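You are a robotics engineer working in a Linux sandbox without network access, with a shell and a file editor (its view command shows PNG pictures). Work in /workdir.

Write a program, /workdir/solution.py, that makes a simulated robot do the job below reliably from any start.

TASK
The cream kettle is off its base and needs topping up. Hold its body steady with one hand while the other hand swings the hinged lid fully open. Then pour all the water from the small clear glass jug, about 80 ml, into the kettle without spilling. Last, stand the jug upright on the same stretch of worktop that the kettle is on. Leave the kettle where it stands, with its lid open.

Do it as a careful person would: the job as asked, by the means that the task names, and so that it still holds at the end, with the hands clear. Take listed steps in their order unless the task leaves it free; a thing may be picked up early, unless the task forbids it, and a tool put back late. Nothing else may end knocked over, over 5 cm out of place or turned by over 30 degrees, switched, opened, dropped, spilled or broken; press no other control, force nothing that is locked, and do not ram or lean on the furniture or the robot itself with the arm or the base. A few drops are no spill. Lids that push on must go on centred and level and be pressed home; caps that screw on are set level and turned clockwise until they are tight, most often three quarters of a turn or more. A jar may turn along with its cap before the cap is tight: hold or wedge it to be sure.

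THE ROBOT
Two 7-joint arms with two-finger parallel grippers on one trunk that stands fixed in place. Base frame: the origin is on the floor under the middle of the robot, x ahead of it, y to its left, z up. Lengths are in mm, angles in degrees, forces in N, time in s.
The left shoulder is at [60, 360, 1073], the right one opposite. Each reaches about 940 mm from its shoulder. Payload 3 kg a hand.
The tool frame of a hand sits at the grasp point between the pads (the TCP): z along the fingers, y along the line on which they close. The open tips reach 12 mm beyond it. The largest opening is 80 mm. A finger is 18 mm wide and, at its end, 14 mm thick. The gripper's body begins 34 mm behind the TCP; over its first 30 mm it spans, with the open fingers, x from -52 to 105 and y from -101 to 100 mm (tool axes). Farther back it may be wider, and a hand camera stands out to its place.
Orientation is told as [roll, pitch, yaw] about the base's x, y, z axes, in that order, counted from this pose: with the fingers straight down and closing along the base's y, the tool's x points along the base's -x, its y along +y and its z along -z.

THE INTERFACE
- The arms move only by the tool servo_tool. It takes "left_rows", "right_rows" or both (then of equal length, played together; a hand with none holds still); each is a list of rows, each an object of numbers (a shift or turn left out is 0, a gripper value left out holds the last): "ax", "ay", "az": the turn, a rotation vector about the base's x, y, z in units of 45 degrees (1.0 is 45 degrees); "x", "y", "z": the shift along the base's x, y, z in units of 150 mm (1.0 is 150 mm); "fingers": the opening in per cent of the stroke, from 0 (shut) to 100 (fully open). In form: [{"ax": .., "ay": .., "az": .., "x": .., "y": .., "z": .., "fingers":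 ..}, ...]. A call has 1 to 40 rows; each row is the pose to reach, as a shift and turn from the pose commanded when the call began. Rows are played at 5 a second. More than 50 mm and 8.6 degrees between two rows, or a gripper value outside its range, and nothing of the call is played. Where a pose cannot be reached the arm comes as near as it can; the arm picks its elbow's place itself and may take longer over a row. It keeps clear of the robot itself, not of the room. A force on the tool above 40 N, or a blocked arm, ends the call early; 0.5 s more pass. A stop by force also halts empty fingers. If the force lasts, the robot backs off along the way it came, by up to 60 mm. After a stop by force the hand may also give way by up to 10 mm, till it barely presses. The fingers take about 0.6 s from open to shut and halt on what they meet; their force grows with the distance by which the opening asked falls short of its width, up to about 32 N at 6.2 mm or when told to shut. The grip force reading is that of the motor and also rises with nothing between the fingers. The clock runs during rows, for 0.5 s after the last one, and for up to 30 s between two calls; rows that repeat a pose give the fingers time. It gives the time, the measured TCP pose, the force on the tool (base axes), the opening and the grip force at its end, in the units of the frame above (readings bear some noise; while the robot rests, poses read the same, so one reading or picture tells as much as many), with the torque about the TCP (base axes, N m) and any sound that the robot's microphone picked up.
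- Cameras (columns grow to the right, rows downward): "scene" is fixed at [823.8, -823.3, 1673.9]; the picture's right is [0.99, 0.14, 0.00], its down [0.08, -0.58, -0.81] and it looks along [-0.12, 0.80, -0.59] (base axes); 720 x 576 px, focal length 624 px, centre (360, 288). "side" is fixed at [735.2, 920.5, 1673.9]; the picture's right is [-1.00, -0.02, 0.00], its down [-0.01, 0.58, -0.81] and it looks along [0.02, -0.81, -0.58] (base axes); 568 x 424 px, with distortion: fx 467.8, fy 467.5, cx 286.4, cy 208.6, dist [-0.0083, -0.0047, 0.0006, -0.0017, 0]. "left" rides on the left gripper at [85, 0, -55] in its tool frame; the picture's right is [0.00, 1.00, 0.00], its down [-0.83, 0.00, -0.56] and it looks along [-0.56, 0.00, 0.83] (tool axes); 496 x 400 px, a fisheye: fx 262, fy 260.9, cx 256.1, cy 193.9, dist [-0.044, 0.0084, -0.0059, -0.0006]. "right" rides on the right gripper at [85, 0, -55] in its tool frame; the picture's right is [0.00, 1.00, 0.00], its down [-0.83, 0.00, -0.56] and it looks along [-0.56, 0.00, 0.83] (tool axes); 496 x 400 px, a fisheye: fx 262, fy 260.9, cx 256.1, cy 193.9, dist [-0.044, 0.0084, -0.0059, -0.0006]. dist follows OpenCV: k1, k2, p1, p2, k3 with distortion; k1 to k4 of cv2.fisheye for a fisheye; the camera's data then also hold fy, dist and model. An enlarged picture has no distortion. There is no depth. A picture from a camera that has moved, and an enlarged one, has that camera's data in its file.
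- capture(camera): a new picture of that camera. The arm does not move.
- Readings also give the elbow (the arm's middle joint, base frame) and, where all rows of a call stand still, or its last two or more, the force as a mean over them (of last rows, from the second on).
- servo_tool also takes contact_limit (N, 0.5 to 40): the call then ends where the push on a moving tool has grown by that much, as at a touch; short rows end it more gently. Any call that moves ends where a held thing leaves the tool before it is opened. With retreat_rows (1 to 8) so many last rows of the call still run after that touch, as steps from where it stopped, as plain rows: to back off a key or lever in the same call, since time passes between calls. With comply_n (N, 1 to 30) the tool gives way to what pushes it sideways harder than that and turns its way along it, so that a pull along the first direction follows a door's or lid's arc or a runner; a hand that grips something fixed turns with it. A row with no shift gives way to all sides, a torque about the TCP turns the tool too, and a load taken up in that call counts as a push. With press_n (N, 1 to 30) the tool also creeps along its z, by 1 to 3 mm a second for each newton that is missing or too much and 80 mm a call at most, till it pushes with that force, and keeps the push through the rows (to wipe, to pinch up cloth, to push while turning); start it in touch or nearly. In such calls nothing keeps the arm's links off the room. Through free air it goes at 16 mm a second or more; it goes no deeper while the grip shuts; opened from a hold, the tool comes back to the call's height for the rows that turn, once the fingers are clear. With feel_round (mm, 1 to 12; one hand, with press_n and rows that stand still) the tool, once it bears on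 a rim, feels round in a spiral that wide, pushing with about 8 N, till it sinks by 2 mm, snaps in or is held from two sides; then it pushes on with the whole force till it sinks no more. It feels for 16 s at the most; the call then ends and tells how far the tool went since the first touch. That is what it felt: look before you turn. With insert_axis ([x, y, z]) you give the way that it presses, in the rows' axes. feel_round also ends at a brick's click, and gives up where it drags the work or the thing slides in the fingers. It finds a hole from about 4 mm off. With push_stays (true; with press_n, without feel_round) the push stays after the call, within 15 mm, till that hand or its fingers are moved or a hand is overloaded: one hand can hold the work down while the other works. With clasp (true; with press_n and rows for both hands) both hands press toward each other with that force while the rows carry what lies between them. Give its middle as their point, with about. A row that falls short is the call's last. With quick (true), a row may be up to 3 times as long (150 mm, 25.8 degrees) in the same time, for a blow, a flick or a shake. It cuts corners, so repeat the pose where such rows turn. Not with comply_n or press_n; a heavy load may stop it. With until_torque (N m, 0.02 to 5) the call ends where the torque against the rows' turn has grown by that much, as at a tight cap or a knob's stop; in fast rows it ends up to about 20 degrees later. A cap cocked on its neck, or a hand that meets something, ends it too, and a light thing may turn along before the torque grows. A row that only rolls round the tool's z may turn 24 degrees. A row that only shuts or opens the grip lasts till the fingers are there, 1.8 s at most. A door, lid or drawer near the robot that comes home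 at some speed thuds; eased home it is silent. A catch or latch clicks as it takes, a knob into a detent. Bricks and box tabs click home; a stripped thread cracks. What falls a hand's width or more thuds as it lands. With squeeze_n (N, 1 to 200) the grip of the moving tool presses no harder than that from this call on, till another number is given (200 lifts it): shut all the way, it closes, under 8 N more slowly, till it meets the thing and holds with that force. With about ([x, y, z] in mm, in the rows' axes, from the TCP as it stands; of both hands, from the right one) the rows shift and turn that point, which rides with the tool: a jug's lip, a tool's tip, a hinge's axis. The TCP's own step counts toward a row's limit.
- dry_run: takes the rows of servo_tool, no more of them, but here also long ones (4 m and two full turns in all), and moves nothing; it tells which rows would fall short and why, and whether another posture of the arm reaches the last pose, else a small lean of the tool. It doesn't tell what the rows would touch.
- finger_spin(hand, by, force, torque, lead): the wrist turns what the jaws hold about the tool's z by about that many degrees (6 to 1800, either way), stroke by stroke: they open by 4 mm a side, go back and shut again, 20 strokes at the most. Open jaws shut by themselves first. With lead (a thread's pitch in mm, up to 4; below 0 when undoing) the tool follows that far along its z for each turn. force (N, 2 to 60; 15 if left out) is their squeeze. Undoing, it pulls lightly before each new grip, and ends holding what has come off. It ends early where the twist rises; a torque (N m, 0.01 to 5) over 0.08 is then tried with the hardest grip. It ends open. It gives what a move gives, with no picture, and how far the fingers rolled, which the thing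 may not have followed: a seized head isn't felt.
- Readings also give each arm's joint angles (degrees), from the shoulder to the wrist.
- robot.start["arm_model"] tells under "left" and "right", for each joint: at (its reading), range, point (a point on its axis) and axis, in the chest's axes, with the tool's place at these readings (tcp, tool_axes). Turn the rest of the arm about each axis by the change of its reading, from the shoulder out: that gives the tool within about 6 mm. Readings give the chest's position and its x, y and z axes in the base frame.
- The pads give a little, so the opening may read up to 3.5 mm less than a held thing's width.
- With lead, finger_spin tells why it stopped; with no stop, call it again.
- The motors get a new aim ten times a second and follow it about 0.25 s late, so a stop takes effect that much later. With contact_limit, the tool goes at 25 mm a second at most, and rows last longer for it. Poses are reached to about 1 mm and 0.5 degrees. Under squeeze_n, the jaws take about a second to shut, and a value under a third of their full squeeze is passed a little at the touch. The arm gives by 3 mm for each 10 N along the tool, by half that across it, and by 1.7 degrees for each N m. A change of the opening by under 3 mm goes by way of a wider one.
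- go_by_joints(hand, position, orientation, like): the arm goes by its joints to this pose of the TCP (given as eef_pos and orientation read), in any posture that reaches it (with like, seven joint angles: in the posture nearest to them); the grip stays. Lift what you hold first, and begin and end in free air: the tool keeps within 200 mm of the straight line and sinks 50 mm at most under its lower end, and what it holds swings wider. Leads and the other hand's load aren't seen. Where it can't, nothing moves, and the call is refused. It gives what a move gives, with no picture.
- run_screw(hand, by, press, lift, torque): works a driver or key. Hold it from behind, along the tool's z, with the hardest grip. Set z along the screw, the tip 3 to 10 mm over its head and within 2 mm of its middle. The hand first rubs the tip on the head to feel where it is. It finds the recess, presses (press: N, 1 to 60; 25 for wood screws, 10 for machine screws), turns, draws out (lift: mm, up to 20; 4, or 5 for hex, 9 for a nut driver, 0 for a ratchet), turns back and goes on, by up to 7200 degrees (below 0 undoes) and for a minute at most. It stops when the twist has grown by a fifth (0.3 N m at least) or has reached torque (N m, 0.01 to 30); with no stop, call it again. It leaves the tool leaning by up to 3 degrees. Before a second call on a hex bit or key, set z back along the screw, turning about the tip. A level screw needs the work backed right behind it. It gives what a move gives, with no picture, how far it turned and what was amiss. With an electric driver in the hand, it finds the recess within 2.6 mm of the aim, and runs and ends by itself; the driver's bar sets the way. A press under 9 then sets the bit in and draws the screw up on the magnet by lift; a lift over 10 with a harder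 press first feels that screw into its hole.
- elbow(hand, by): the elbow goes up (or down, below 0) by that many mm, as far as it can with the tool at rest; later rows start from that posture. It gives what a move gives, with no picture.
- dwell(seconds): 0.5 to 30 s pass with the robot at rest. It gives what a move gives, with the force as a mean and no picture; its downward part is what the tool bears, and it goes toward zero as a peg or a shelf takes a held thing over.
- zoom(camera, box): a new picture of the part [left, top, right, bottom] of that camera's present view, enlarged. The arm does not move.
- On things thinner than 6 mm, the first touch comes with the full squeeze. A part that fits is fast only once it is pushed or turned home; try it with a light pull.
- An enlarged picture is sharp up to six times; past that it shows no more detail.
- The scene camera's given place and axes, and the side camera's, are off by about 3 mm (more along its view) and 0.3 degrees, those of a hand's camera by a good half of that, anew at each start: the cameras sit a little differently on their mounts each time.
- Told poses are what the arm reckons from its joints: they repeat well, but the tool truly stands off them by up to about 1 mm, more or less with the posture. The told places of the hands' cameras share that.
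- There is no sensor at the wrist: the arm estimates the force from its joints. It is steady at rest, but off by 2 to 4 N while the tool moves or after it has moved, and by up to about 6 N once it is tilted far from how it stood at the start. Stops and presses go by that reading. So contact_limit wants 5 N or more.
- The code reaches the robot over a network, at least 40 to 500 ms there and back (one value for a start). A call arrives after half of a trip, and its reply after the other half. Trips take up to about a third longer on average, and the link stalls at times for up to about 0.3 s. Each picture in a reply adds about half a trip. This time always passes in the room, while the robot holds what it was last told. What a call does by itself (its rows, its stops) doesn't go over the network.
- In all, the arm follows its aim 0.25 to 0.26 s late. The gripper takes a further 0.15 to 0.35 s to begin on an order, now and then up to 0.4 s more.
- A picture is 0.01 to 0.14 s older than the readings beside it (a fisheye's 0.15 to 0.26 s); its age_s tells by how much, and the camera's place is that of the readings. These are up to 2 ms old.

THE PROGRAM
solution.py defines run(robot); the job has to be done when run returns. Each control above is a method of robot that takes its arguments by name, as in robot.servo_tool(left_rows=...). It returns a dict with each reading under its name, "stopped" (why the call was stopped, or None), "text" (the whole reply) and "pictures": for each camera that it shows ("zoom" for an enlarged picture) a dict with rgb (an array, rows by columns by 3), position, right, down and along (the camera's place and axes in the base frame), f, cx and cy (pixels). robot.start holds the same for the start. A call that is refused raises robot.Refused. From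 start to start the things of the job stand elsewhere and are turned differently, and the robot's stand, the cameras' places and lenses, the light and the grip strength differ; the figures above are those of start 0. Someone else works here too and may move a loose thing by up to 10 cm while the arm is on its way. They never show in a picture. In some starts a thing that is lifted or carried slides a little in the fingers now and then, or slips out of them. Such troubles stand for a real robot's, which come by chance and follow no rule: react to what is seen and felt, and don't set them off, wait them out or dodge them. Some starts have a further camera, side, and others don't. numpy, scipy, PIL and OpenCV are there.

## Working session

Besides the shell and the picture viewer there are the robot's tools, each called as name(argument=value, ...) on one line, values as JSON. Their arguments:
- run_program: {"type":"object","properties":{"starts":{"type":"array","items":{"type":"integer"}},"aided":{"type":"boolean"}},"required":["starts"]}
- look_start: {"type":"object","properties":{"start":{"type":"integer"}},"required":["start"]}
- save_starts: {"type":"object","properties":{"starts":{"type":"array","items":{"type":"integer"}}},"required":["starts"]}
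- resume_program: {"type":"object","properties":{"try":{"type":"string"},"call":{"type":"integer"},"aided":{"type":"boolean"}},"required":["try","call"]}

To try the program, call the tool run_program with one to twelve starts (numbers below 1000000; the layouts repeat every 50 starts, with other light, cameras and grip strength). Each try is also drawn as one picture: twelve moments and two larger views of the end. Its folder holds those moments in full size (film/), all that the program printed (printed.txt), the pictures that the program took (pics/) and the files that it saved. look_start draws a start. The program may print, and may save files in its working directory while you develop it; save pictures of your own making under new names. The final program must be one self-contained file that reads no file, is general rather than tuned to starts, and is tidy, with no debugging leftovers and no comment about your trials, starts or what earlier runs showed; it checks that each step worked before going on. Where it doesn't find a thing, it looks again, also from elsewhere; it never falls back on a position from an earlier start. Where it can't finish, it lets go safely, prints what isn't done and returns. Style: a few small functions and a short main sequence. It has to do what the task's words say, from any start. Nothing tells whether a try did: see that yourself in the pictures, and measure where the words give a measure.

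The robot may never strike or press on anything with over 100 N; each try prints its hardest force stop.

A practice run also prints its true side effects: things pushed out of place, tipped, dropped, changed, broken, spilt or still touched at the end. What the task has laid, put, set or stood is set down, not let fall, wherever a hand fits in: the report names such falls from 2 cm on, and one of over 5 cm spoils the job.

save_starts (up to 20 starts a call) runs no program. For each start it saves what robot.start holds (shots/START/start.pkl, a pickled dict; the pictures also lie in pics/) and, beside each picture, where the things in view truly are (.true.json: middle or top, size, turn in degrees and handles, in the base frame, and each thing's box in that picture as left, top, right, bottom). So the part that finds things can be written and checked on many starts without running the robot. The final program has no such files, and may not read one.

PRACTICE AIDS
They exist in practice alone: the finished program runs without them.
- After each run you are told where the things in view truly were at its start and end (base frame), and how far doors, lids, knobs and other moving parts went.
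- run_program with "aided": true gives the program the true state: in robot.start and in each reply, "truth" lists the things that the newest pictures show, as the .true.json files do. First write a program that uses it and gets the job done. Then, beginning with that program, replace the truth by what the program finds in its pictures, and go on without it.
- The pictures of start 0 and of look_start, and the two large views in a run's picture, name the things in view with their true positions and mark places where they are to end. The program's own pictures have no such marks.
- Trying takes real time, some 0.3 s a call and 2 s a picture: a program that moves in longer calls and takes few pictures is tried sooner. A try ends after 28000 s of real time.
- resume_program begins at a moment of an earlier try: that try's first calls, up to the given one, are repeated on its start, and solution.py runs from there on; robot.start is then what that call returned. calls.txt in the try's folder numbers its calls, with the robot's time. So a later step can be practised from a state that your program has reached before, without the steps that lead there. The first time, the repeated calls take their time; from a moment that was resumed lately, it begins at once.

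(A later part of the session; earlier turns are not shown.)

```bash
cd /workdir && ls -la . parts && cat parts/10_head.py
```

```text
.:
total 100
drwxr-xr-x  9 agent agent  4096 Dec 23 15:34 .
drwxr-xr-x 22 root  root   4096 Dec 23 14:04 ..
drwxr-xr-x  2 agent agent  4096 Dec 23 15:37 __pycache__
-rwxr-xr-x  1 agent agent   101 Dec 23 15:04 build.sh
-rw-r--r--  1 agent agent 21740 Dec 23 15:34 core.py
-rw-r--r--  1 agent agent   977 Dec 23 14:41 dev.py
-rw-r--r--  1 agent agent  1219 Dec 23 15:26 feas.py
-rw-r--r--  1 agent agent  1916 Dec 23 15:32 geo.py
-rw-r--r--  1 agent agent  7281 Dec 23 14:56 lib.py
-rw-r--r--  1 agent agent   787 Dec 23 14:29 mont.py
drwxr-xr-x  2 agent agent  4096 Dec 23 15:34 parts
drwxr-xr-x  2 agent agent  4096 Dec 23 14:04 pics
drwxr-xr-x 14 agent agent  4096 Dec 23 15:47 runs
drwxr-xr-x 32 agent agent  4096 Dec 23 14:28 shots
-rw-r--r--  1 agent agent  1732 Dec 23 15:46 solution.py
drwxr-xr-x  3 agent agent  4096 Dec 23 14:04 start0
-rw-r--r--  1 agent agent   689 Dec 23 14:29 summ.py
-rw-r--r--  1 agent agent  1134 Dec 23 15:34 tracer.py
drwxr-xr-x  2 agent agent  4096 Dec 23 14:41 v

parts:
total 32
drwxr-xr-x 2 agent agent  4096 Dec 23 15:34 .
drwxr-xr-x 9 agent agent  4096 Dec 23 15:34 ..
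-rw-r--r-- 1 agent agent  2838 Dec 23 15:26 10_head.py
-rw-r--r-- 1 agent agent 15911 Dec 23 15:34 30_plan.py
-rw-r--r-- 1 agent agent  2991 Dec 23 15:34 40_arm.py
"""Open a kettle's lid with two hands, pour a jug of water in and stand the jug down.

Lengths are in mm and angles in degrees; poses are 4 x 4 matrices in the base frame.
The kettle's and the jug's frames sit in the middle of the foot, x toward the handle.
The worktop's frame sits in the middle of its stretch, x toward the wall, y toward the sink.
"""
from collections import namedtuple

import cv2
import numpy as np
from scipy.ndimage import gaussian_filter, map_coordinates
from scipy.optimize import least_squares
from scipy.spatial.transform import Rotation

X, Y, Z = np.eye(3)
inv, norm = np.linalg.inv, np.linalg.norm
rng = np.random.default_rng(0)

WORKTOP_HEIGHT = 910
KETTLE_RIM = 196
HINGE = np.array([58., 0, 199])
KNOB = np.array([-16., 0, 222.5])
SPOUT = np.array([-78., 0, 193.5])
LID_OPEN = 82
KETTLE_HANDLE = np.array([[62, 0, 178], [88, 0, 180], [102, 0, 177], [113, 0, 168], [119, 0, 153],
                          [124, 0, 76], [121, 0, 58], [109, 0, 46], [78, 0, 36]], float)
JUG_WAIST = 80
JUG_LIP = np.array([33., 0, 99])
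JUG_HANDLE = np.array([[31, 0, 73], [37, 0, 78.5], [44, 0, 80], [52, 0, 77], [57, 0, 69],
                       [58.5, 0, 58], [56, 0, 46], [51, 0, 36], [44, 0, 29]])


class Trouble(Exception):
    """A step did not work; the text says what is amiss."""


# ---------------------------------------------------------------- geometry

def unit(v):
    return v / (norm(v, axis=-1, keepdims=True) + 1e-12)


def shift(way, by=1.0):
    offset = np.asarray(by, float)[..., None] * way
    pose = np.tile(np.eye(4), offset.shape[:-1] + (1, 1))
    pose[..., :3, 3] = offset
    return pose


def turn(axis, by=1.0):
    vector = np.asarray(by, float)[..., None] * axis
    pose = np.tile(np.eye(4), (vector.size // 3, 1, 1))
    pose[:, :3, :3] = Rotation.from_rotvec(vector.reshape(-1, 3), degrees=True).as_matrix()
    return pose.reshape(vector.shape[:-1] + (4, 4))


def place(pose, points):
    return (pose[..., :3, :3] @ np.asarray(points, float)[..., None])[..., 0] + pose[..., :3, 3]


def change(start, goal):
    """The shift and the rotation vector, in base axes, that lead from one pose to another."""
    rotation = goal[..., :3, :3] @ start[..., :3, :3].swapaxes(-1, -2)
    return goal[..., :3, 3] - start[..., :3, 3], Rotation.from_matrix(rotation).as_rotvec(degrees=True)


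def standing(x, y, yaw):
    return shift(X, x) @ shift(Y, y) @ shift(Z, WORKTOP_HEIGHT) @ turn(Z, yaw)


def heading(pose):
    return np.degrees(np.arctan2(pose[..., 1, 0], pose[..., 0, 0]))


def wrap(angle):
    return (angle + 180) % 360 - 180


def ring(radius, height, count=24, span=180):
    angles = (np.arange(count) + 0.5) * 2 * span / count - span
    return place(turn(Z, angles), [radius, 0, height])


def lid_swing(angle):
    return shift(HINGE) @ turn(Y, angle) @ shift(-HINGE)
```

```bash
cd /workdir && cat parts/30_plan.py
```

```text
# ---------------------------------------------------------------- obstacles

def solid(pose, foot, top, radius=0, padding=0):
    """A cylinder between two points of a frame, padded all round."""
    foot, top = place(pose, foot), place(pose, top)
    return (foot + top) / 2, unit(top - foot), norm(top - foot) / 2, radius, padding


def clearance(centres, radii, solids):
    """The least distance between each set of balls and the solids."""
    least = np.full(centres.shape[:-1], np.inf)
    squares = (centres ** 2).sum(-1)
    for middle, axis, half, radius, padding in solids:
        along = centres @ axis - middle @ axis
        across = np.sqrt(abs(squares - centres @ (2 * middle) + middle @ middle - along ** 2))
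        outside = np.maximum(across - radius, 0) ** 2 + np.maximum(abs(along) - half, 0) ** 2
        least = np.minimum(least, np.sqrt(outside) - padding)
    return (least - radii).min(-1)


def room_solids(worktop):
    return [solid(worktop, -900 * Z, 0 * Z, 3000),
            solid(worktop, 295 * X, 900 * X, 3000),                      # wall
            solid(worktop, [255, -247, 150], [310, -247, 150], 60),      # plug
            solid(worktop, [110, -109, 0], [110, -109, 25], 95),         # kettle's base
            solid(worktop, [150, 680, 0], [150, 680, 370], 120)]         # tap


def kettle_solids(kettle):
    body = [solid(kettle, 0 * Z, top * Z, radius) for top, radius in ((80, 78), (145, 72), (KETTLE_RIM, 64))]
    bends = KETTLE_HANDLE[[0, 2, 4, 6, 8]]
    handle = [solid(kettle, a, b, padding=12) for a, b in zip(bends, bends[1:])]
    spout = solid(kettle, [-62, 0, 170], [-62, 0, KETTLE_RIM], 21)
    switch = solid(kettle, [35, -60, 24], [55, -95, 24], padding=24)
    return body + handle + [spout, switch]


def lid_solids(kettle, angle):
    lid = kettle @ lid_swing(angle)
    return [solid(lid, [3, 0, 194], [3, 0, 207], 58), solid(lid, KNOB - 15 * Z, KNOB + 5 * Z, 12)]


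def jug_solids(jug):
    """The belly, the neck and then the parts of the handle."""
    bends = JUG_HANDLE[[1, 3, 5, 7]]
    handle = [solid(jug, a, b, padding=5) for a, b in zip(bends, bends[1:])]
    return [solid(jug, 0 * Z, 60 * Z, 43), solid(jug, 0 * Z, 100 * Z, 34)] + handle


# ---------------------------------------------------------------- the arms' model

HAND_BALLS = np.array([(0, y, z, 23) for y in np.linspace(-82, 82, 9) for z in (-55, -88)]
                      + [(0, 0, -135, 50), (0, 65, -130, 28), (0, -80, -108, 26), (-38, 0, -58, 21),
                         (-38, 0, -74, 21), (93, 0, -67, 20), (62, 0, -83, 12), (42, 0, -91, 12)])
JUG_BALLS = np.array([(0, 0, 33, 44), (0, 0, 80, 39), (48, 0, 68, 17), (48, 0, 45, 15)])


def finger_balls(gap):
    return np.array([(0, side * (gap / 2 + out), z, 7) for side in (-1, 1) for out, z in ((7, 0), (17, -22))])


def jug_balls(grasp):
    return np.c_[place(inv(grasp), JUG_BALLS[:, :3]), JUG_BALLS[:, 3]]


class Chain:
    """An arm's kinematics and shape, for many postures at once."""

    def __init__(self, start, side):
        model = start["arm_model"][side]
        chest = shift(np.array(start["chest position"]))
        chest[:3, :3] = np.transpose(start["chest axes"])
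        tool = shift(np.array(model["tcp"]))
        tool[:3, :3] = Rotation.from_matrix(np.transpose(model["tool_axes"])).as_matrix()
        self.tool, self.rest = chest @ tool, np.array(model["at"])
        self.points, self.axes = place(chest, model["point"]), unit(model["axis"] @ chest[:3, :3].T)
        self.low, self.high = (np.array(model["range"]) + [6, -6]).T
        self.low[3], self.high[3], self.high[5] = 36, 160, 155    # neither stretched nor folded up
        self.ball_links, self.ball_centres, self.ball_radii = map(np.array, zip(*self.link_balls()))

    def link_balls(self):
        shoulder, bend, elbow, wrist, _, flange = self.points[1:]
        upper, fore = unit(bend - shoulder), self.axes[4] * np.sign(self.axes[4] @ (wrist - elbow))
        forearm = (290, 0, 64), (220, 0, 60), (170, 45, 50), (120, 80, 40), (60, 88, 42), (0, 78, 58), (0, 5, 62)
        return ([(1, shoulder + by * upper, 70) for by in (0, 90, 180, 250)]
                + [(2, elbow + by * self.axes[3], 64) for by in (-50, 50)]
                + [(4, wrist - back * fore - out * self.axes[5], radius) for back, out, radius in forearm]
                + [(5, flange - by * self.tool[:3, 2], 52) for by in (65, 105, 145)])

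    def links(self, joints):
        angles = np.radians(joints - self.rest)[..., None, None]
        cross = np.cross(np.eye(3), self.axes[:, None])
        twist = np.zeros((7, 4, 4))
        twist[:, :3, :3], twist[:, :3, 3] = cross, np.cross(self.points, self.axes)
        links = np.eye(4) + np.sin(angles) * twist + (1 - np.cos(angles)) * (twist @ twist)
        for i in range(1, 7):
            links[..., i, :, :] = links[..., i - 1, :, :] @ links[..., i, :, :]
        return links

    def pose(self, joints):
        return self.links(joints)[..., 6, :, :] @ self.tool

    def balls(self, joints, extra):
        """Centres and radii of the arm's balls; the extra ones are given in the tool's frame."""
        links, hand = self.links(joints), np.r_[HAND_BALLS, extra]
        tool = links[..., 6, :, :] @ self.tool
        centres = (place(links[..., self.ball_links, :, :], self.ball_centres),
                   hand[:, :3] @ tool[..., :3, :3].swapaxes(-1, -2) + tool[..., None, :3, 3])
        return np.concatenate(centres, -2), np.r_[self.ball_radii, hand[:, 3]]

    def solve(self, goals, joints, steps, ease=0.0):
        """Postures for the goals by least joint motion, and which of them reach their goal."""
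        for left in range(steps, -1, -1):
            links = self.links(joints)
            tool = links[:, 6] @ self.tool
            offset, rotation = change(tool, goals)
            error = np.c_[offset / 300, np.radians(rotation)]
            size = norm(error, axis=1, keepdims=True)
            if not left:
                return joints, size[:, 0] < 0.003
            axes = (links[..., :3, :3] @ self.axes[..., None])[..., 0]
            levers = (tool[:, None, :3, 3] - place(links, self.points)) / 300
            columns = np.concatenate([np.cross(axes, levers), axes], 2)
            rows = columns.swapaxes(1, 2)
            drift = -ease * (left > 4) * self.travel(joints)[..., None] ** 5
            wanted = (error / np.maximum(1, 2 * size))[..., None] - rows @ drift
            step = drift + columns @ np.linalg.solve(rows @ columns + 1e-3 * np.eye(6), wanted)
            joints = np.clip(joints + np.degrees(step[..., 0]), self.low, self.high)

    def travel(self, joints):
        return (2 * joints - self.low - self.high) / (self.high - self.low)

    def strain(self, joints):
        away = ((joints - self.rest) / [110, 130, 110, 200, 200, 250, 400]) ** 2
        return (self.travel(joints) ** 10 + away).sum(-1)

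    def follow(self, paths, seeds=None, ease=0.1):
        """The numbers of the paths that the tool can follow, and the postures along each."""
        if seeds is None:
            seeds = self.rest + rng.normal(size=(len(paths), 7)) * [25, 15, 30, 10, 50, 20, 90]
        joints, good = self.solve(paths[:, 0], np.clip(seeds, self.low, self.high), 25, ease)
        kept, tracks = np.flatnonzero(good), joints[good, None]
        for step in range(1, paths.shape[1]):
            joints, good = self.solve(paths[kept, step], tracks[:, -1], 4)
            good &= abs(joints - tracks[:, -1]).max(1) < 28
            kept, tracks = kept[good], np.concatenate([tracks, joints[:, None]], 1)[good]
        return kept, tracks


# ---------------------------------------------------------------- planning

Way = namedtuple("Way", "cost number path joints")
PART_GAP = 56
TILTS = np.arange(0, 121, 10)
HEIGHTS = 25, 125


def crowding(room, least=6):
    """The cost of passing obstacles at that distance."""
    return np.where(room < least, np.inf, 4 * np.exp(np.minimum(least - room, 0) / 10))


def ranked(chain, paths, costs, extra, solids, seeds=None):
    """Cost, path and postures of each path that is in reach and clear, best first."""
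    kept, tracks = chain.follow(paths, seeds)
    room = clearance(*chain.balls(tracks, extra), solids).min(1)
    costs = costs[kept] + chain.strain(tracks).max(1) + crowding(room)
    return [Way(costs[i], kept[i], paths[kept[i]], tracks[i]) for i in np.argsort(costs) if np.isfinite(costs[i])]


def approach(grasps, length):
    return grasps[..., None, :, :] @ shift(Z, np.linspace(-length, 0, 4))


def either_way(count):
    return turn(Z, rng.choice([0, 180], count))


def handle_paths(count):
    """Random ways to take the kettle by its handle, in its frame, and their costs."""
    at = rng.choice([1.3, 2, 2.5, 3, 3.5, 4.1, 4.2, 4.35, 4.5, 4.7], count)
    point, ahead, behind = (np.transpose([np.interp(at + by, range(9), line) for line in KETTLE_HANDLE.T])
                            for by in (0, 0.3, -0.3))
    bend = np.degrees(np.arctan2(*(behind - ahead).T[::2]))
    around, lean = rng.uniform(-100, 100, count), rng.uniform(-50, 50, count)
    grasps = shift(point) @ turn(Y, bend) @ turn(Z, around) @ turn(Y, lean - 90) @ either_way(count)
    return approach(grasps, 75), (around / 90) ** 2 + (lean / 70) ** 2 + 0.4 * (at < 4)


def spout_paths(count):
    """Random ways to pinch the kettle's wall at the spout, one finger inside and one under it."""
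    lean, aside = rng.uniform(58, 68, count), rng.uniform(-8, 8, count)
    grasps = shift(SPOUT) @ turn(Z, aside) @ turn(Y, 180 - lean) @ turn(Z, 90) @ either_way(count)
    return approach(grasps, 60), 2 + ((lean - 62) / 8) ** 2 + (aside / 10) ** 2


def lid_paths(count):
    """Random ways to take the knob, swing the lid up and draw back; the knob rolls between the pads."""
    first, last = rng.uniform(-45, 40, count), rng.uniform(-5, 70, count)
    poses = (shift(place(lid_swing(np.linspace(0, LID_OPEN, 9)), KNOB))
             @ turn(Y, 180 + np.linspace(first, last, 9).T) @ either_way(count)[:, None] @ shift(Z, -3))
    paths = np.concatenate([approach(poses[:, 0], 60)[:, :3], poses, poses[:, -1:] @ shift(Z, [-25, -50])], 1)
    rolled = LID_OPEN - last + first
    return paths, (first / 50) ** 2 + (rolled / 100) ** 2 + ((LID_OPEN - last) / 90) ** 8


def arm_solids(chain, joints, gap=80):
    return [(centre, Z, 0, 0, radius) for centre, radius in zip(*chain.balls(joints, finger_balls(gap)))]


def lid_plans(holder, opener, kettle, solids, count):
    """Pairs of a hold on the kettle and a swing of the lid that keep clear of each other."""
    solids = solids + kettle_solids(kettle) + lid_solids(kettle, 0)
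    paths, costs = lid_paths(count)
    swings = ranked(opener, kettle @ paths, costs, finger_balls(PART_GAP), solids)
    swings = swings[:30] + swings[30::max(1, len(swings) // 50)]
    if not swings:
        return []
    solids = solids + lid_solids(kettle, LID_OPEN)
    paths, costs = handle_paths(3 * count)
    holds = ranked(holder, kettle @ paths, costs, finger_balls(PART_GAP), solids)[:60]
    paths, costs = spout_paths(count // 2)
    holds += ranked(holder, kettle @ paths, costs, np.empty((0, 4)), solids)[:30]
    centres, radii = opener.balls(np.array([swing.joints for swing in swings]), finger_balls(PART_GAP))
    plans = []
    for hold in holds:
        room = clearance(centres, radii, arm_solids(holder, hold.joints[-1], 24)).min(1)
        costs = hold.cost + np.array([swing.cost for swing in swings]) + crowding(room, 18)
        plans.append((costs.min(), hold, swings[costs.argmin()]))
    return [plan for plan in plans if np.isfinite(plan[0])]


def waist_paths(count):
    """Random ways to take the jug by its waist, in its frame, with the palm just short of the rim."""
    pitch = rng.uniform(0, 65, count)
    short = np.maximum(34 * np.cos(np.radians(pitch)) + 20 * np.sin(np.radians(pitch)) - 34, 2.5)
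    grasps = (shift(Z, JUG_WAIST) @ turn(Z, rng.uniform(-180, 180, count)) @ turn(Y, 90 + pitch)
              @ either_way(count) @ shift(Z, -short))
    return np.concatenate([approach(grasps, 90), shift(Z, [30, 60]) @ grasps[:, None]], 1), np.zeros(count)


def pour_paths(kettle, grasps):
    """For each grasp, a random way to tip the jug over its far rim into the kettle."""
    count = len(grasps)
    aside, toward = rng.uniform(-35, 35, count), rng.uniform(-180, 180, count)
    height, back = rng.uniform(*HEIGHTS, count), rng.uniform(8, 24, count)
    lip = np.degrees(np.arctan2(grasps[:, 1, 2], grasps[:, 0, 2])) + aside
    heights = KETTLE_RIM + height[:, None] + (135 - height[:, None]) * np.cos(np.radians(TILTS * 9 / 8)).clip(0)
    paths = (kettle @ (shift(X, -6) @ turn(Z, toward) @ shift(X, -back))[:, None] @ shift(Z, heights)
             @ turn(Y, TILTS) @ (shift(-JUG_LIP) @ turn(Z, -lip) @ grasps)[:, None])
    over_handle = np.exp(-(wrap(lip) / 35) ** 2)
    return paths, (height / 40) ** 2 + (aside / 35) ** 2 + ((back - 16) / 16) ** 2 + over_handle


def pour_plans(chain, kettle, grasps, seeds, solids):
    """Ways to pour with these grasps, each with the number of its grasp, best first."""
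    paths, costs = pour_paths(kettle, grasps)
    near = kettle_solids(kettle) + lid_solids(kettle, LID_OPEN)
    room = np.minimum(clearance(place(paths[:, :, None], HAND_BALLS[:, :3]), HAND_BALLS[:, 3], near),
                      clearance(place((paths @ inv(grasps)[:, None])[:, :, None], JUG_BALLS[:, :3]),
                                JUG_BALLS[:, 3], near)).min(1)
    costs = costs + crowding(room, 10)
    best = np.argsort(costs)[:min(np.isfinite(costs).sum(), len(costs) // 3)]
    ways = ranked(chain, paths[best], costs[best], finger_balls(60), solids + near, seeds[best])
    return [(best[way.number], way) for way in ways]


def jug_plans(chain, jug, kettle, solids, count):
    """Ways to pick the jug up that also allow a pour, with their costs."""
    paths, costs = waist_paths(count)
    around = solids + kettle_solids(kettle) + lid_solids(kettle, LID_OPEN) + jug_solids(jug)[2:]
    picks = ranked(chain, jug @ paths, costs, finger_balls(72), around)
    if not picks:
        return []
    picks = [picks[i] for i in (len(picks) * rng.random(5 * count) ** 1.5).astype(int)]
    grasps = inv(jug) @ np.array([pick.path[3] for pick in picks])
    seeds = np.array([pick.joints[-1] for pick in picks])
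    pours = pour_plans(chain, kettle, grasps, seeds + rng.normal(0, 12, seeds.shape), solids)
    return [(picks[i].cost + pour.cost + (abs(pour.joints[0] - seeds[i]).max() / 90) ** 2, picks[i], pour)
            for i, pour in pours]


def route(chain, start, goal, extra, solids, grasp=None):
    """Postures between which the arm can go straight by its joints; a held jug stays upright."""
    ends = clearance(*chain.balls(np.array([start, goal]), extra), solids)
    best_cost, best = np.inf, None
    for count, stops, spread in ((1, 1, 0), (120, 1, 18), (150, 1, 35), (200, 2, 25), (300, 3, 30)):
        corners = np.linspace(start, goal, stops + 2) + np.zeros((count, 1, 1))
        detour = rng.normal(0, spread, (count, 1, 7)) + rng.normal(0, spread / 2, (count, stops, 7))
        corners[:, 1:-1] = np.clip(corners[:, 1:-1] + detour, chain.low, chain.high)
        joints = np.linspace(corners[:, :-1], corners[:, 1:], 25, axis=2).reshape(count, -1, 7)
        wanted = np.minimum(np.minimum(ends[0] - 2 + 0.7 * abs(joints - start).max(-1),
                                       ends[1] - 2 + 0.7 * abs(joints - goal).max(-1)), 25)
        good = (clearance(*chain.balls(joints, extra), solids) > wanted).all(1)
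        if grasp is not None:
            good &= ((chain.pose(joints) @ inv(grasp))[..., 2, 2] > np.cos(np.radians(25))).all(1)
        costs = np.where(good, norm(np.diff(corners, axis=1), axis=2).sum(1), np.inf)
        if costs.min() < best_cost:
            return corners[costs.argmin(), (1 if spread else -1):]
    return None
```

```bash
cd /workdir && cat parts/40_arm.py build.sh lib.py dev.py tracer.py feas.py
```

```text
# ---------------------------------------------------------------- moving the arms

class Arm:
    """One arm of the robot; the newest readings are shared by both."""

    def __init__(self, robot, side, readings):
        self.robot, self.side, self.readings = robot, side, readings
        self.chain = Chain(robot.start, side)

    def reading(self, name):
        return np.array(self.readings[f"{self.side}_{name}"])

    @property
    def joints(self):
        return self.reading("joint angles")

    @property
    def gap(self):
        return float(self.reading("finger_gap"))

    @property
    def pose(self):
        roll, pitch, yaw = self.reading("orientation")
        return shift(self.reading("eef_pos")) @ turn(Z, yaw) @ turn(Y, pitch) @ turn(X, roll) @ turn(Y, 180)

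    def servo(self, rows, **options):
        self.readings.update(self.robot.servo_tool(**{f"{self.side}_rows": rows}, **options))
        return not self.readings["stopped"]

    def grip(self, gap, force=200):
        self.servo([{"fingers": gap / 0.8}] * 3, squeeze_n=force)
        return self.gap

    def slide(self, goals, speed=100, spin=30, **options):
        """Move the tool straight from goal to goal (mm/s, degrees/s); tells whether it arrived."""
        poses, last = [], self.pose
        for goal in np.reshape(goals, (-1, 4, 4)):
            offset, rotation = change(last, goal)
            count = max(1, round(5 * max(norm(offset) / speed, norm(rotation) / spin) + 0.3))
            parts = np.arange(1, count + 1) / count
            poses += list(shift(offset, parts) @ shift(last[:3, 3]) @ turn(rotation, parts)
                          @ shift(-last[:3, 3]) @ last)
            last = goal
        for first in range(0, len(poses), 40):
            offsets, rotations = change(self.pose, np.array(poses[first:first + 40]))
            rows = [dict(zip(("x", "y", "z", "ax", "ay", "az"), row))
                    for row in np.c_[offsets / 150, rotations / 45].tolist()]
            if not self.servo(rows, **options):
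                return False
        offset, rotation = change(self.pose, last)
        return norm(offset) < 5 and norm(rotation) < 3

    def swing(self, corners):
        """Go through these postures, in legs short enough to keep to the planned way."""
        for corner in corners:
            legs = 1 + int(abs((corner - self.joints) * [1, 1, 1, 1, 0.7, 0.7, 0.3]).max() / 45)
            for joints in np.linspace(self.joints, corner, legs + 1)[1:]:
                goal = self.chain.pose(joints)
                angles = Rotation.from_matrix((goal @ turn(Y, 180))[:3, :3]).as_euler("xyz", degrees=True)
                self.readings.update(self.robot.go_by_joints(
                    hand=self.side, position=goal[:3, 3].tolist(), orientation=angles.tolist(),
                    like=joints.tolist()))
                if self.readings["stopped"]:
                    raise Trouble(f"the {self.side} arm was stopped: {self.readings['stopped']}")


#!/bin/bash
cd /workdir; cat parts/[0-9]*.py > core.py; [ "$1" = s ] && cp core.py solution.py; true
import numpy as np, cv2, json, pickle
from scipy.spatial.transform import Rotation as Rot
DOWN=np.diag([-1.,1,-1]); UP=np.array([0,0,1.])
def unit(v): v=np.asarray(v,float); return v/np.linalg.norm(v,axis=-1,keepdims=True)
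def rot(axis,deg): return Rot.from_rotvec(unit(axis)*np.radians(deg)).as_matrix()
def pose(R=np.eye(3),p=(0,0,0)):
    T=np.eye(4);T[:3,:3]=R;T[:3,3]=p;return T
def frame(z,x,p):
    z=unit(z);y=unit(np.cross(z,x));return pose(np.c_[np.cross(y,z),y,z],p)
def about(p,axis,deg):
    R=rot(axis,deg);return pose(R,np.asarray(p)-R@p)
def read_pose(s,h): return pose(Rot.from_euler('xyz',s[h+'_orientation'],degrees=True).as_matrix()@DOWN,s[h+'_eef_pos'])
def rpy(T): return Rot.from_matrix(T[:3,:3]@DOWN).as_euler('xyz',degrees=True).tolist()
def project(p,X):
    d=np.asarray(X,float)-p['position']
    x,y,z=d@p['right'],d@p['down'],d@p['along']
    m=p.get('model')
    if m=='fisheye':
        r=np.hypot(x,y)+1e-9;t=np.arctan2(r,z);k=p['dist']
        s=t*(1+k[0]*t**2+k[1]*t**4+k[2]*t**6+k[3]*t**8)/r;x,y=x*s,y*s
    else:
        x,y=x/z,y/z
        if m:
            k1,k2,p1,p2,k3=p['dist'];r=x*x+y*y;s=1+k1*r+k2*r*r+k3*r**3
            x,y=x*s+2*p1*x*y+p2*(r+2*x*x),y*s+p1*(r+2*y*y)+2*p2*x*y
    return np.stack([p['cx']+p['f']*x,p['cy']+p.get('fy',p['f'])*y],-1)
def ray(p,u,v): return unit(np.array(p['along'])+np.array(p['right'])*(u-p['cx'])/p['f']+np.array(p['down'])*(v-p['cy'])/p.get('fy',p['f']))
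def load(f):
    p=json.load(open(f.replace('.png','.json')))
    for k in('position','right','down','along'):p[k]=np.array(p[k])
    p['rgb']=cv2.imread(f)[...,::-1].copy();return p
class Kin:
    def __init__(s,start,h):
        m=start['arm_model'][h];C=np.array(start['chest axes']).T;c=np.array(start['chest position'])
        s.at=np.radians(m['at']);s.lo,s.hi=np.radians(m['range']).T
        s.pt=np.array(m['point'])@C.T+c;s.ax=unit(np.array(m['axis'])@C.T)
        s.tool=pose(C@Rot.from_matrix(np.array(m['tool_axes']).T).as_matrix(),C@m['tcp']+c)
        s.K=np.cross(np.eye(3),s.ax[:,None])
    def links(s,q):
        d=(q-s.at)[...,None,None]
        R=np.eye(3)+np.sin(d)*s.K+(1-np.cos(d))*(s.K@s.K)
        T=np.zeros(R.shape[:-2]+(4,4));T[...,:3,:3]=R;T[...,3,3]=1
        T[...,:3,3]=s.pt-(R@s.pt[...,None])[...,0]
        for i in range(1,7):T[...,i,:,:]=T[...,i-1,:,:]@T[...,i,:,:]
        return T
    def fk(s,q):
        T=s.links(q);R=T[...,:3,:3]
        return T[...,6,:,:]@s.tool,(R@s.pt[...,None])[...,0]+T[...,:3,3],(R@s.ax[...,None])[...,0]
    def ik(s,goal,q,iters=40,centre=0.0,margin=0.0):
        q=q.copy();mid=(s.lo+s.hi)/2;half=(s.hi-s.lo)/2
        for it in range(iters+1):
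            T,P,A=s.fk(q)
            e=np.concatenate([(goal[...,:3,3]-T[:,:3,3])/300,Rot.from_matrix(goal[...,:3,:3]@T[:,:3,:3].swapaxes(1,2)).as_rotvec()],1)
            n=np.linalg.norm(e,axis=1)
            if it==iters:return q,n*300
            e*=np.minimum(1,0.5/(n+1e-9))[:,None]
            J=np.concatenate([np.cross(A,T[:,None,:3,3]-P)/300,A],2).swapaxes(1,2)
            g=-centre*((q-mid)/half)**5*(it<iters-2)
            q=np.clip(q+g+(J.swapaxes(1,2)@np.linalg.solve(J@J.swapaxes(1,2)+1e-3*np.eye(6),e[...,None]-J@g[...,None]))[...,0],s.lo+margin,s.hi-margin)
class Bot:
    def __init__(s,robot):
        s.r=robot;s.s=robot.start;s.cmd={h:read_pose(s.s,h) for h in('left','right')}
        st=s.s if 'arm_model' in s.s else pickle.load(open('/workdir/shots/0/start.pkl','rb'))
        s.kin={h:Kin(st,h) for h in s.cmd}; s.cams=dict(s.s['pictures'])
    def q(s,h): return np.radians(s.s[h+'_joint angles'])
    def say(s,h,tag=''):
        r=s.s;print(tag,'t',r['t'],h,r[h+'_eef_pos'],'F',r[h+'_force'],'M',r[h+'_wrist_torque'],'gap',r[h+'_finger_gap'],r[h+'_finger_force'],'q',r[h+'_joint angles'],r['stopped'] or '',{k:v for k,v in r.items() if 'sound' in k or 'hear' in k} or '')
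    def rows(s,h,poses,mm=30,deg=7):
        cur=s.cmd[h];out=[]
        for T in poses:
            rv=Rot.from_matrix(T[:3,:3]@cur[:3,:3].T).as_rotvec();dp=T[:3,3]-cur[:3,3]
            n=int(max(1,np.ceil(max(np.linalg.norm(dp)/mm,np.degrees(np.linalg.norm(rv))/deg)-1e-6)))
            out+=[pose(Rot.from_rotvec(rv*k/n).as_matrix()@cur[:3,:3],cur[:3,3]+dp*k/n) for k in range(1,n+1)];cur=T
        return out
    def row(s,h,T):
        c=s.cmd[h]
        return dict(zip(('x','y','z','ax','ay','az'),map(float,np.r_[(T[:3,3]-c[:3,3])/150,Rot.from_matrix(T[:3,:3]@c[:3,:3].T).as_rotvec(degrees=True)/45])))
    def move(s,h,poses,mm=30,deg=7,fingers=None,**kw):
        if isinstance(poses,np.ndarray) and poses.ndim==2:poses=[poses]
        P=s.rows(h,poses,mm,deg)
        for i in range(0,len(P),40):
            rows=[s.row(h,T) for T in P[i:i+40]]
            if fingers is not None:
                for r in rows:r['fingers']=fingers/0.8
            s.s=s.r.servo_tool(**{h+'_rows':rows},**kw)
            if s.s['stopped']:
                s.cmd[h]=read_pose(s.s,h);return False
            s.cmd[h]=P[i:i+40][-1]
        return True
    def grip(s,h,gap,**kw): return s.move(h,[s.cmd[h]]*3,fingers=gap,**kw)
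    def joints(s,h,T,like=None):
        kw={} if like is None else {'like':np.degrees(like).tolist()}
        s.s=s.r.go_by_joints(hand=h,position=T[:3,3].tolist(),orientation=rpy(T),**kw);s.cmd[h]=T if not s.s['stopped'] else read_pose(s.s,h)
    def cap(s,cam):
        r=s.r.capture(camera=cam);s.cams[cam]=r['pictures'][cam];s.truth={t['name']:t for t in r.get('truth',[])};return s.cams[cam]
    def zoom(s,cam,c,half):
        p=s.cams[cam] if cam in('scene','side') and cam in s.cams else s.cap(cam)
        u,v=project(p,c);h=half*p['f']/np.linalg.norm(np.array(c)-p['position']);H,W=p['rgb'].shape[:2]
        r=s.r.zoom(camera=cam,box=[int(max(0,u-h)),int(max(0,v-h)),int(min(W,u+h)),int(min(H,v+h))]);s.truth={t['name']:t for t in r.get('truth',[])}
        return r['pictures']['zoom']
CAM=pose(np.array([[0,1,0],[-0.8272,0,-0.5619],[-0.5619,0,0.8272]]).T,[85,0,-55])
def look_pose(eye,target,up):
    z=unit(np.array(target,float)-eye);x=unit(np.cross(z,up))
    return pose(np.c_[x,np.cross(z,x),z],eye)@np.linalg.inv(CAM)
def kettle_truth(T):
    l=T['kettle lid'];k=T['kettle'];a=np.radians(k['yaw']);d=np.array([np.cos(a),np.sin(a),0])
    c=(np.array(l['pivot'])-58*d+np.array(k['centre'])-28*d+np.array(k['handles'][0])-122*d)/3
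    return pose(rot(UP,k['yaw']),[c[0],c[1],910])
def jug_truth(T):
    j=T['glass jug'];a=np.radians(j['yaw']);c=np.array(j['centre'])-11.5*np.array([np.cos(a),np.sin(a),0])
    return pose(rot(UP,j['yaw']),[c[0],c[1],910])
def arm_balls(k):
    S,E,W,F=k.pt[1],k.pt[3],k.pt[4],k.pt[6]
    up=unit(k.pt[2]-S);fore=k.ax[4]*np.sign(k.ax[4]@(W-E));z=k.tool[:3,2];a4,a6=k.ax[3],-k.ax[5]
    B=[(1,S+d*up,70) for d in(0,90,180)]+[(2,S+250*up,68)]+[(2,E+d*a4,64) for d in(-50,50)]
    B+=[(3,W-290*fore,64),(4,W-220*fore,60),(4,W-170*fore+45*a6,50),(4,W-120*fore+80*a6,40),(4,W-60*fore+88*a6,42),(4,W+78*a6,58),(5,W+5*a6,62)]
    B+=[(5,F-d*z,52) for d in(65,105,145)]
    H=[(0,0,-135,50),(0,65,-130,28),(0,-80,-108,26),(93,0,-67,20),(62,0,-83,12),(42,0,-91,12),(-38,0,-58,21),(-38,0,-74,21)]
    H+=[(0,y,h,23) for y in np.linspace(-82,82,9) for h in(-55,-88)]
    B+=[(6,(k.tool@[x,y,h,1])[:3],r) for x,y,h,r in H]
    return [np.array(c) for c in zip(*B)]
from lib import *
import glob
from mont import mont
def truth(s):
    T={}
    for f in glob.glob(f'/workdir/shots/{s}/pics/*.true.json'):
        for t in json.load(open(f))['things']: T[t['name']]=t
    return T
def ortho(p,o,eu,ev,ur,vr,sc=5,grid=10,gain=1):
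    u=np.arange(ur[0],ur[1],1/sc);v=np.arange(vr[1],vr[0],-1/sc)
    X=o+u[None,:,None]*np.array(eu)+v[:,None,None]*np.array(ev)
    m=project(p,X).astype('f4');im=cv2.remap(p['rgb'][...,::-1].copy(),m[...,0],m[...,1],cv2.INTER_CUBIC)
    im=(255*(im/255)**(1/gain)).astype('u1')
    g=im.copy()
    for a in range(int(np.ceil(ur[0]/grid))*grid,ur[1],grid):
        x=int((a-ur[0])*sc);cv2.line(g,(x,0),(x,9999),(255,255,0),1);cv2.putText(im,str(a),(x+1,im.shape[0]-3),0,0.35,(0,255,255))
    for a in range(int(np.ceil(vr[0]/grid))*grid,vr[1],grid):
        y=int((vr[1]-a)*sc);cv2.line(g,(0,y),(9999,y),(255,255,0),1);cv2.putText(im,str(a),(1,y-1),0,0.35,(0,255,255))
    return cv2.addWeighted(im,0.75,g,0.25,0)
import numpy as np, time
class Tr:
    def __init__(s,r): s.r=r;s.start=r.start;s.Refused=r.Refused;s.f=open('trace.txt','w');s.truth={t['name']:t for t in r.start.get('truth',[])};s.n=0
    def __getattr__(s,name):
        def call(**k):
            h=k.get('hand') or ('left' if 'left_rows' in k else 'right' if 'right_rows' in k else None)
            try: o=getattr(s.r,name)(**k)
            except s.Refused as e:
                print('REFUSED',name,h,e,{a:b for a,b in k.items() if 'rows' not in a},file=s.f,flush=True);raise
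            s.n+=1
            s.truth.update({t['name']:t for t in o.get('truth',[])})
            if h and h+'_eef_pos' in o:
                x=f"dq {np.abs(np.array(k['like'])-o[h+'_joint angles']).max():.1f}" if 'like' in k else f"n{len(k.get(h+'_rows',[]))}"
                print(s.n,o['t'],name[:5],h[0],x,o[h+'_eef_pos'],'F',o[h+'_force'],'gap',o[h+'_finger_gap'],'q',np.round(o[h+'_joint angles']).astype(int).tolist(),o['stopped'] or '',o.get('heard',''),file=s.f,flush=True)
            else: print(s.n,name,k.get('camera',''),file=s.f,flush=True)
            return o
        return call
from core import *
import dev,pickle,time,sys
def Wt(s):
    t=dev.truth(s)['right sink unit worktop'];return standing(*t['top'][:2],t['yaw']+90)
def desc(p,J,K):
    g=inv(J)@p[1].path[3];j=inv(K)@p[2].path[9]@inv(g)
    lip=place(j,ring(33,99,360));lip=lip[lip[:,2].argmin()]
    return f'{p[0]:.1f}={p[1].cost:.1f}+{p[2].cost:.1f} a{np.degrees(np.arcsin(-g[2,2])):.0f} az{np.degrees(np.arctan2(g[1,2],g[0,2])):.0f} cam{"+-"[int(g[2,0]<0)]} h{lip[2]-196:.0f} to{np.degrees(np.arctan2(j[1,2],j[0,2])):.0f}'
if __name__=='__main__':
  for s in range(30):
    st=pickle.load(open(f'shots/{s}/start.pkl','rb'));T=dev.truth(s);K=dev.kettle_truth(T);J=dev.jug_truth(T)
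    C={h:Chain(st,h) for h in('left','right')};t=time.time();out=''
    for a,b in(('left','right'),('right','left')):
        P=sorted(lid_plans(C[a],C[b],K,room_solids(Wt(s))+jug_solids(J),500),key=lambda p:p[0])
        out+=f' |{a[0]}'+(f' {P[0][0]:.1f}{"S" if (inv(K)@P[0][1].path[-1])[0,3]<0 else "H"}' if P else '')
    t1=time.time()
    for a in C:
        P=sorted(jug_plans(C[a],J,K,room_solids(Wt(s)),1000),key=lambda p:p[0])
        out+=f' |{a[0]} {len(P)} '+(desc(P[0],J,K) if P else '')
    print(s,out,round(t1-t),round(time.time()-t1))
```

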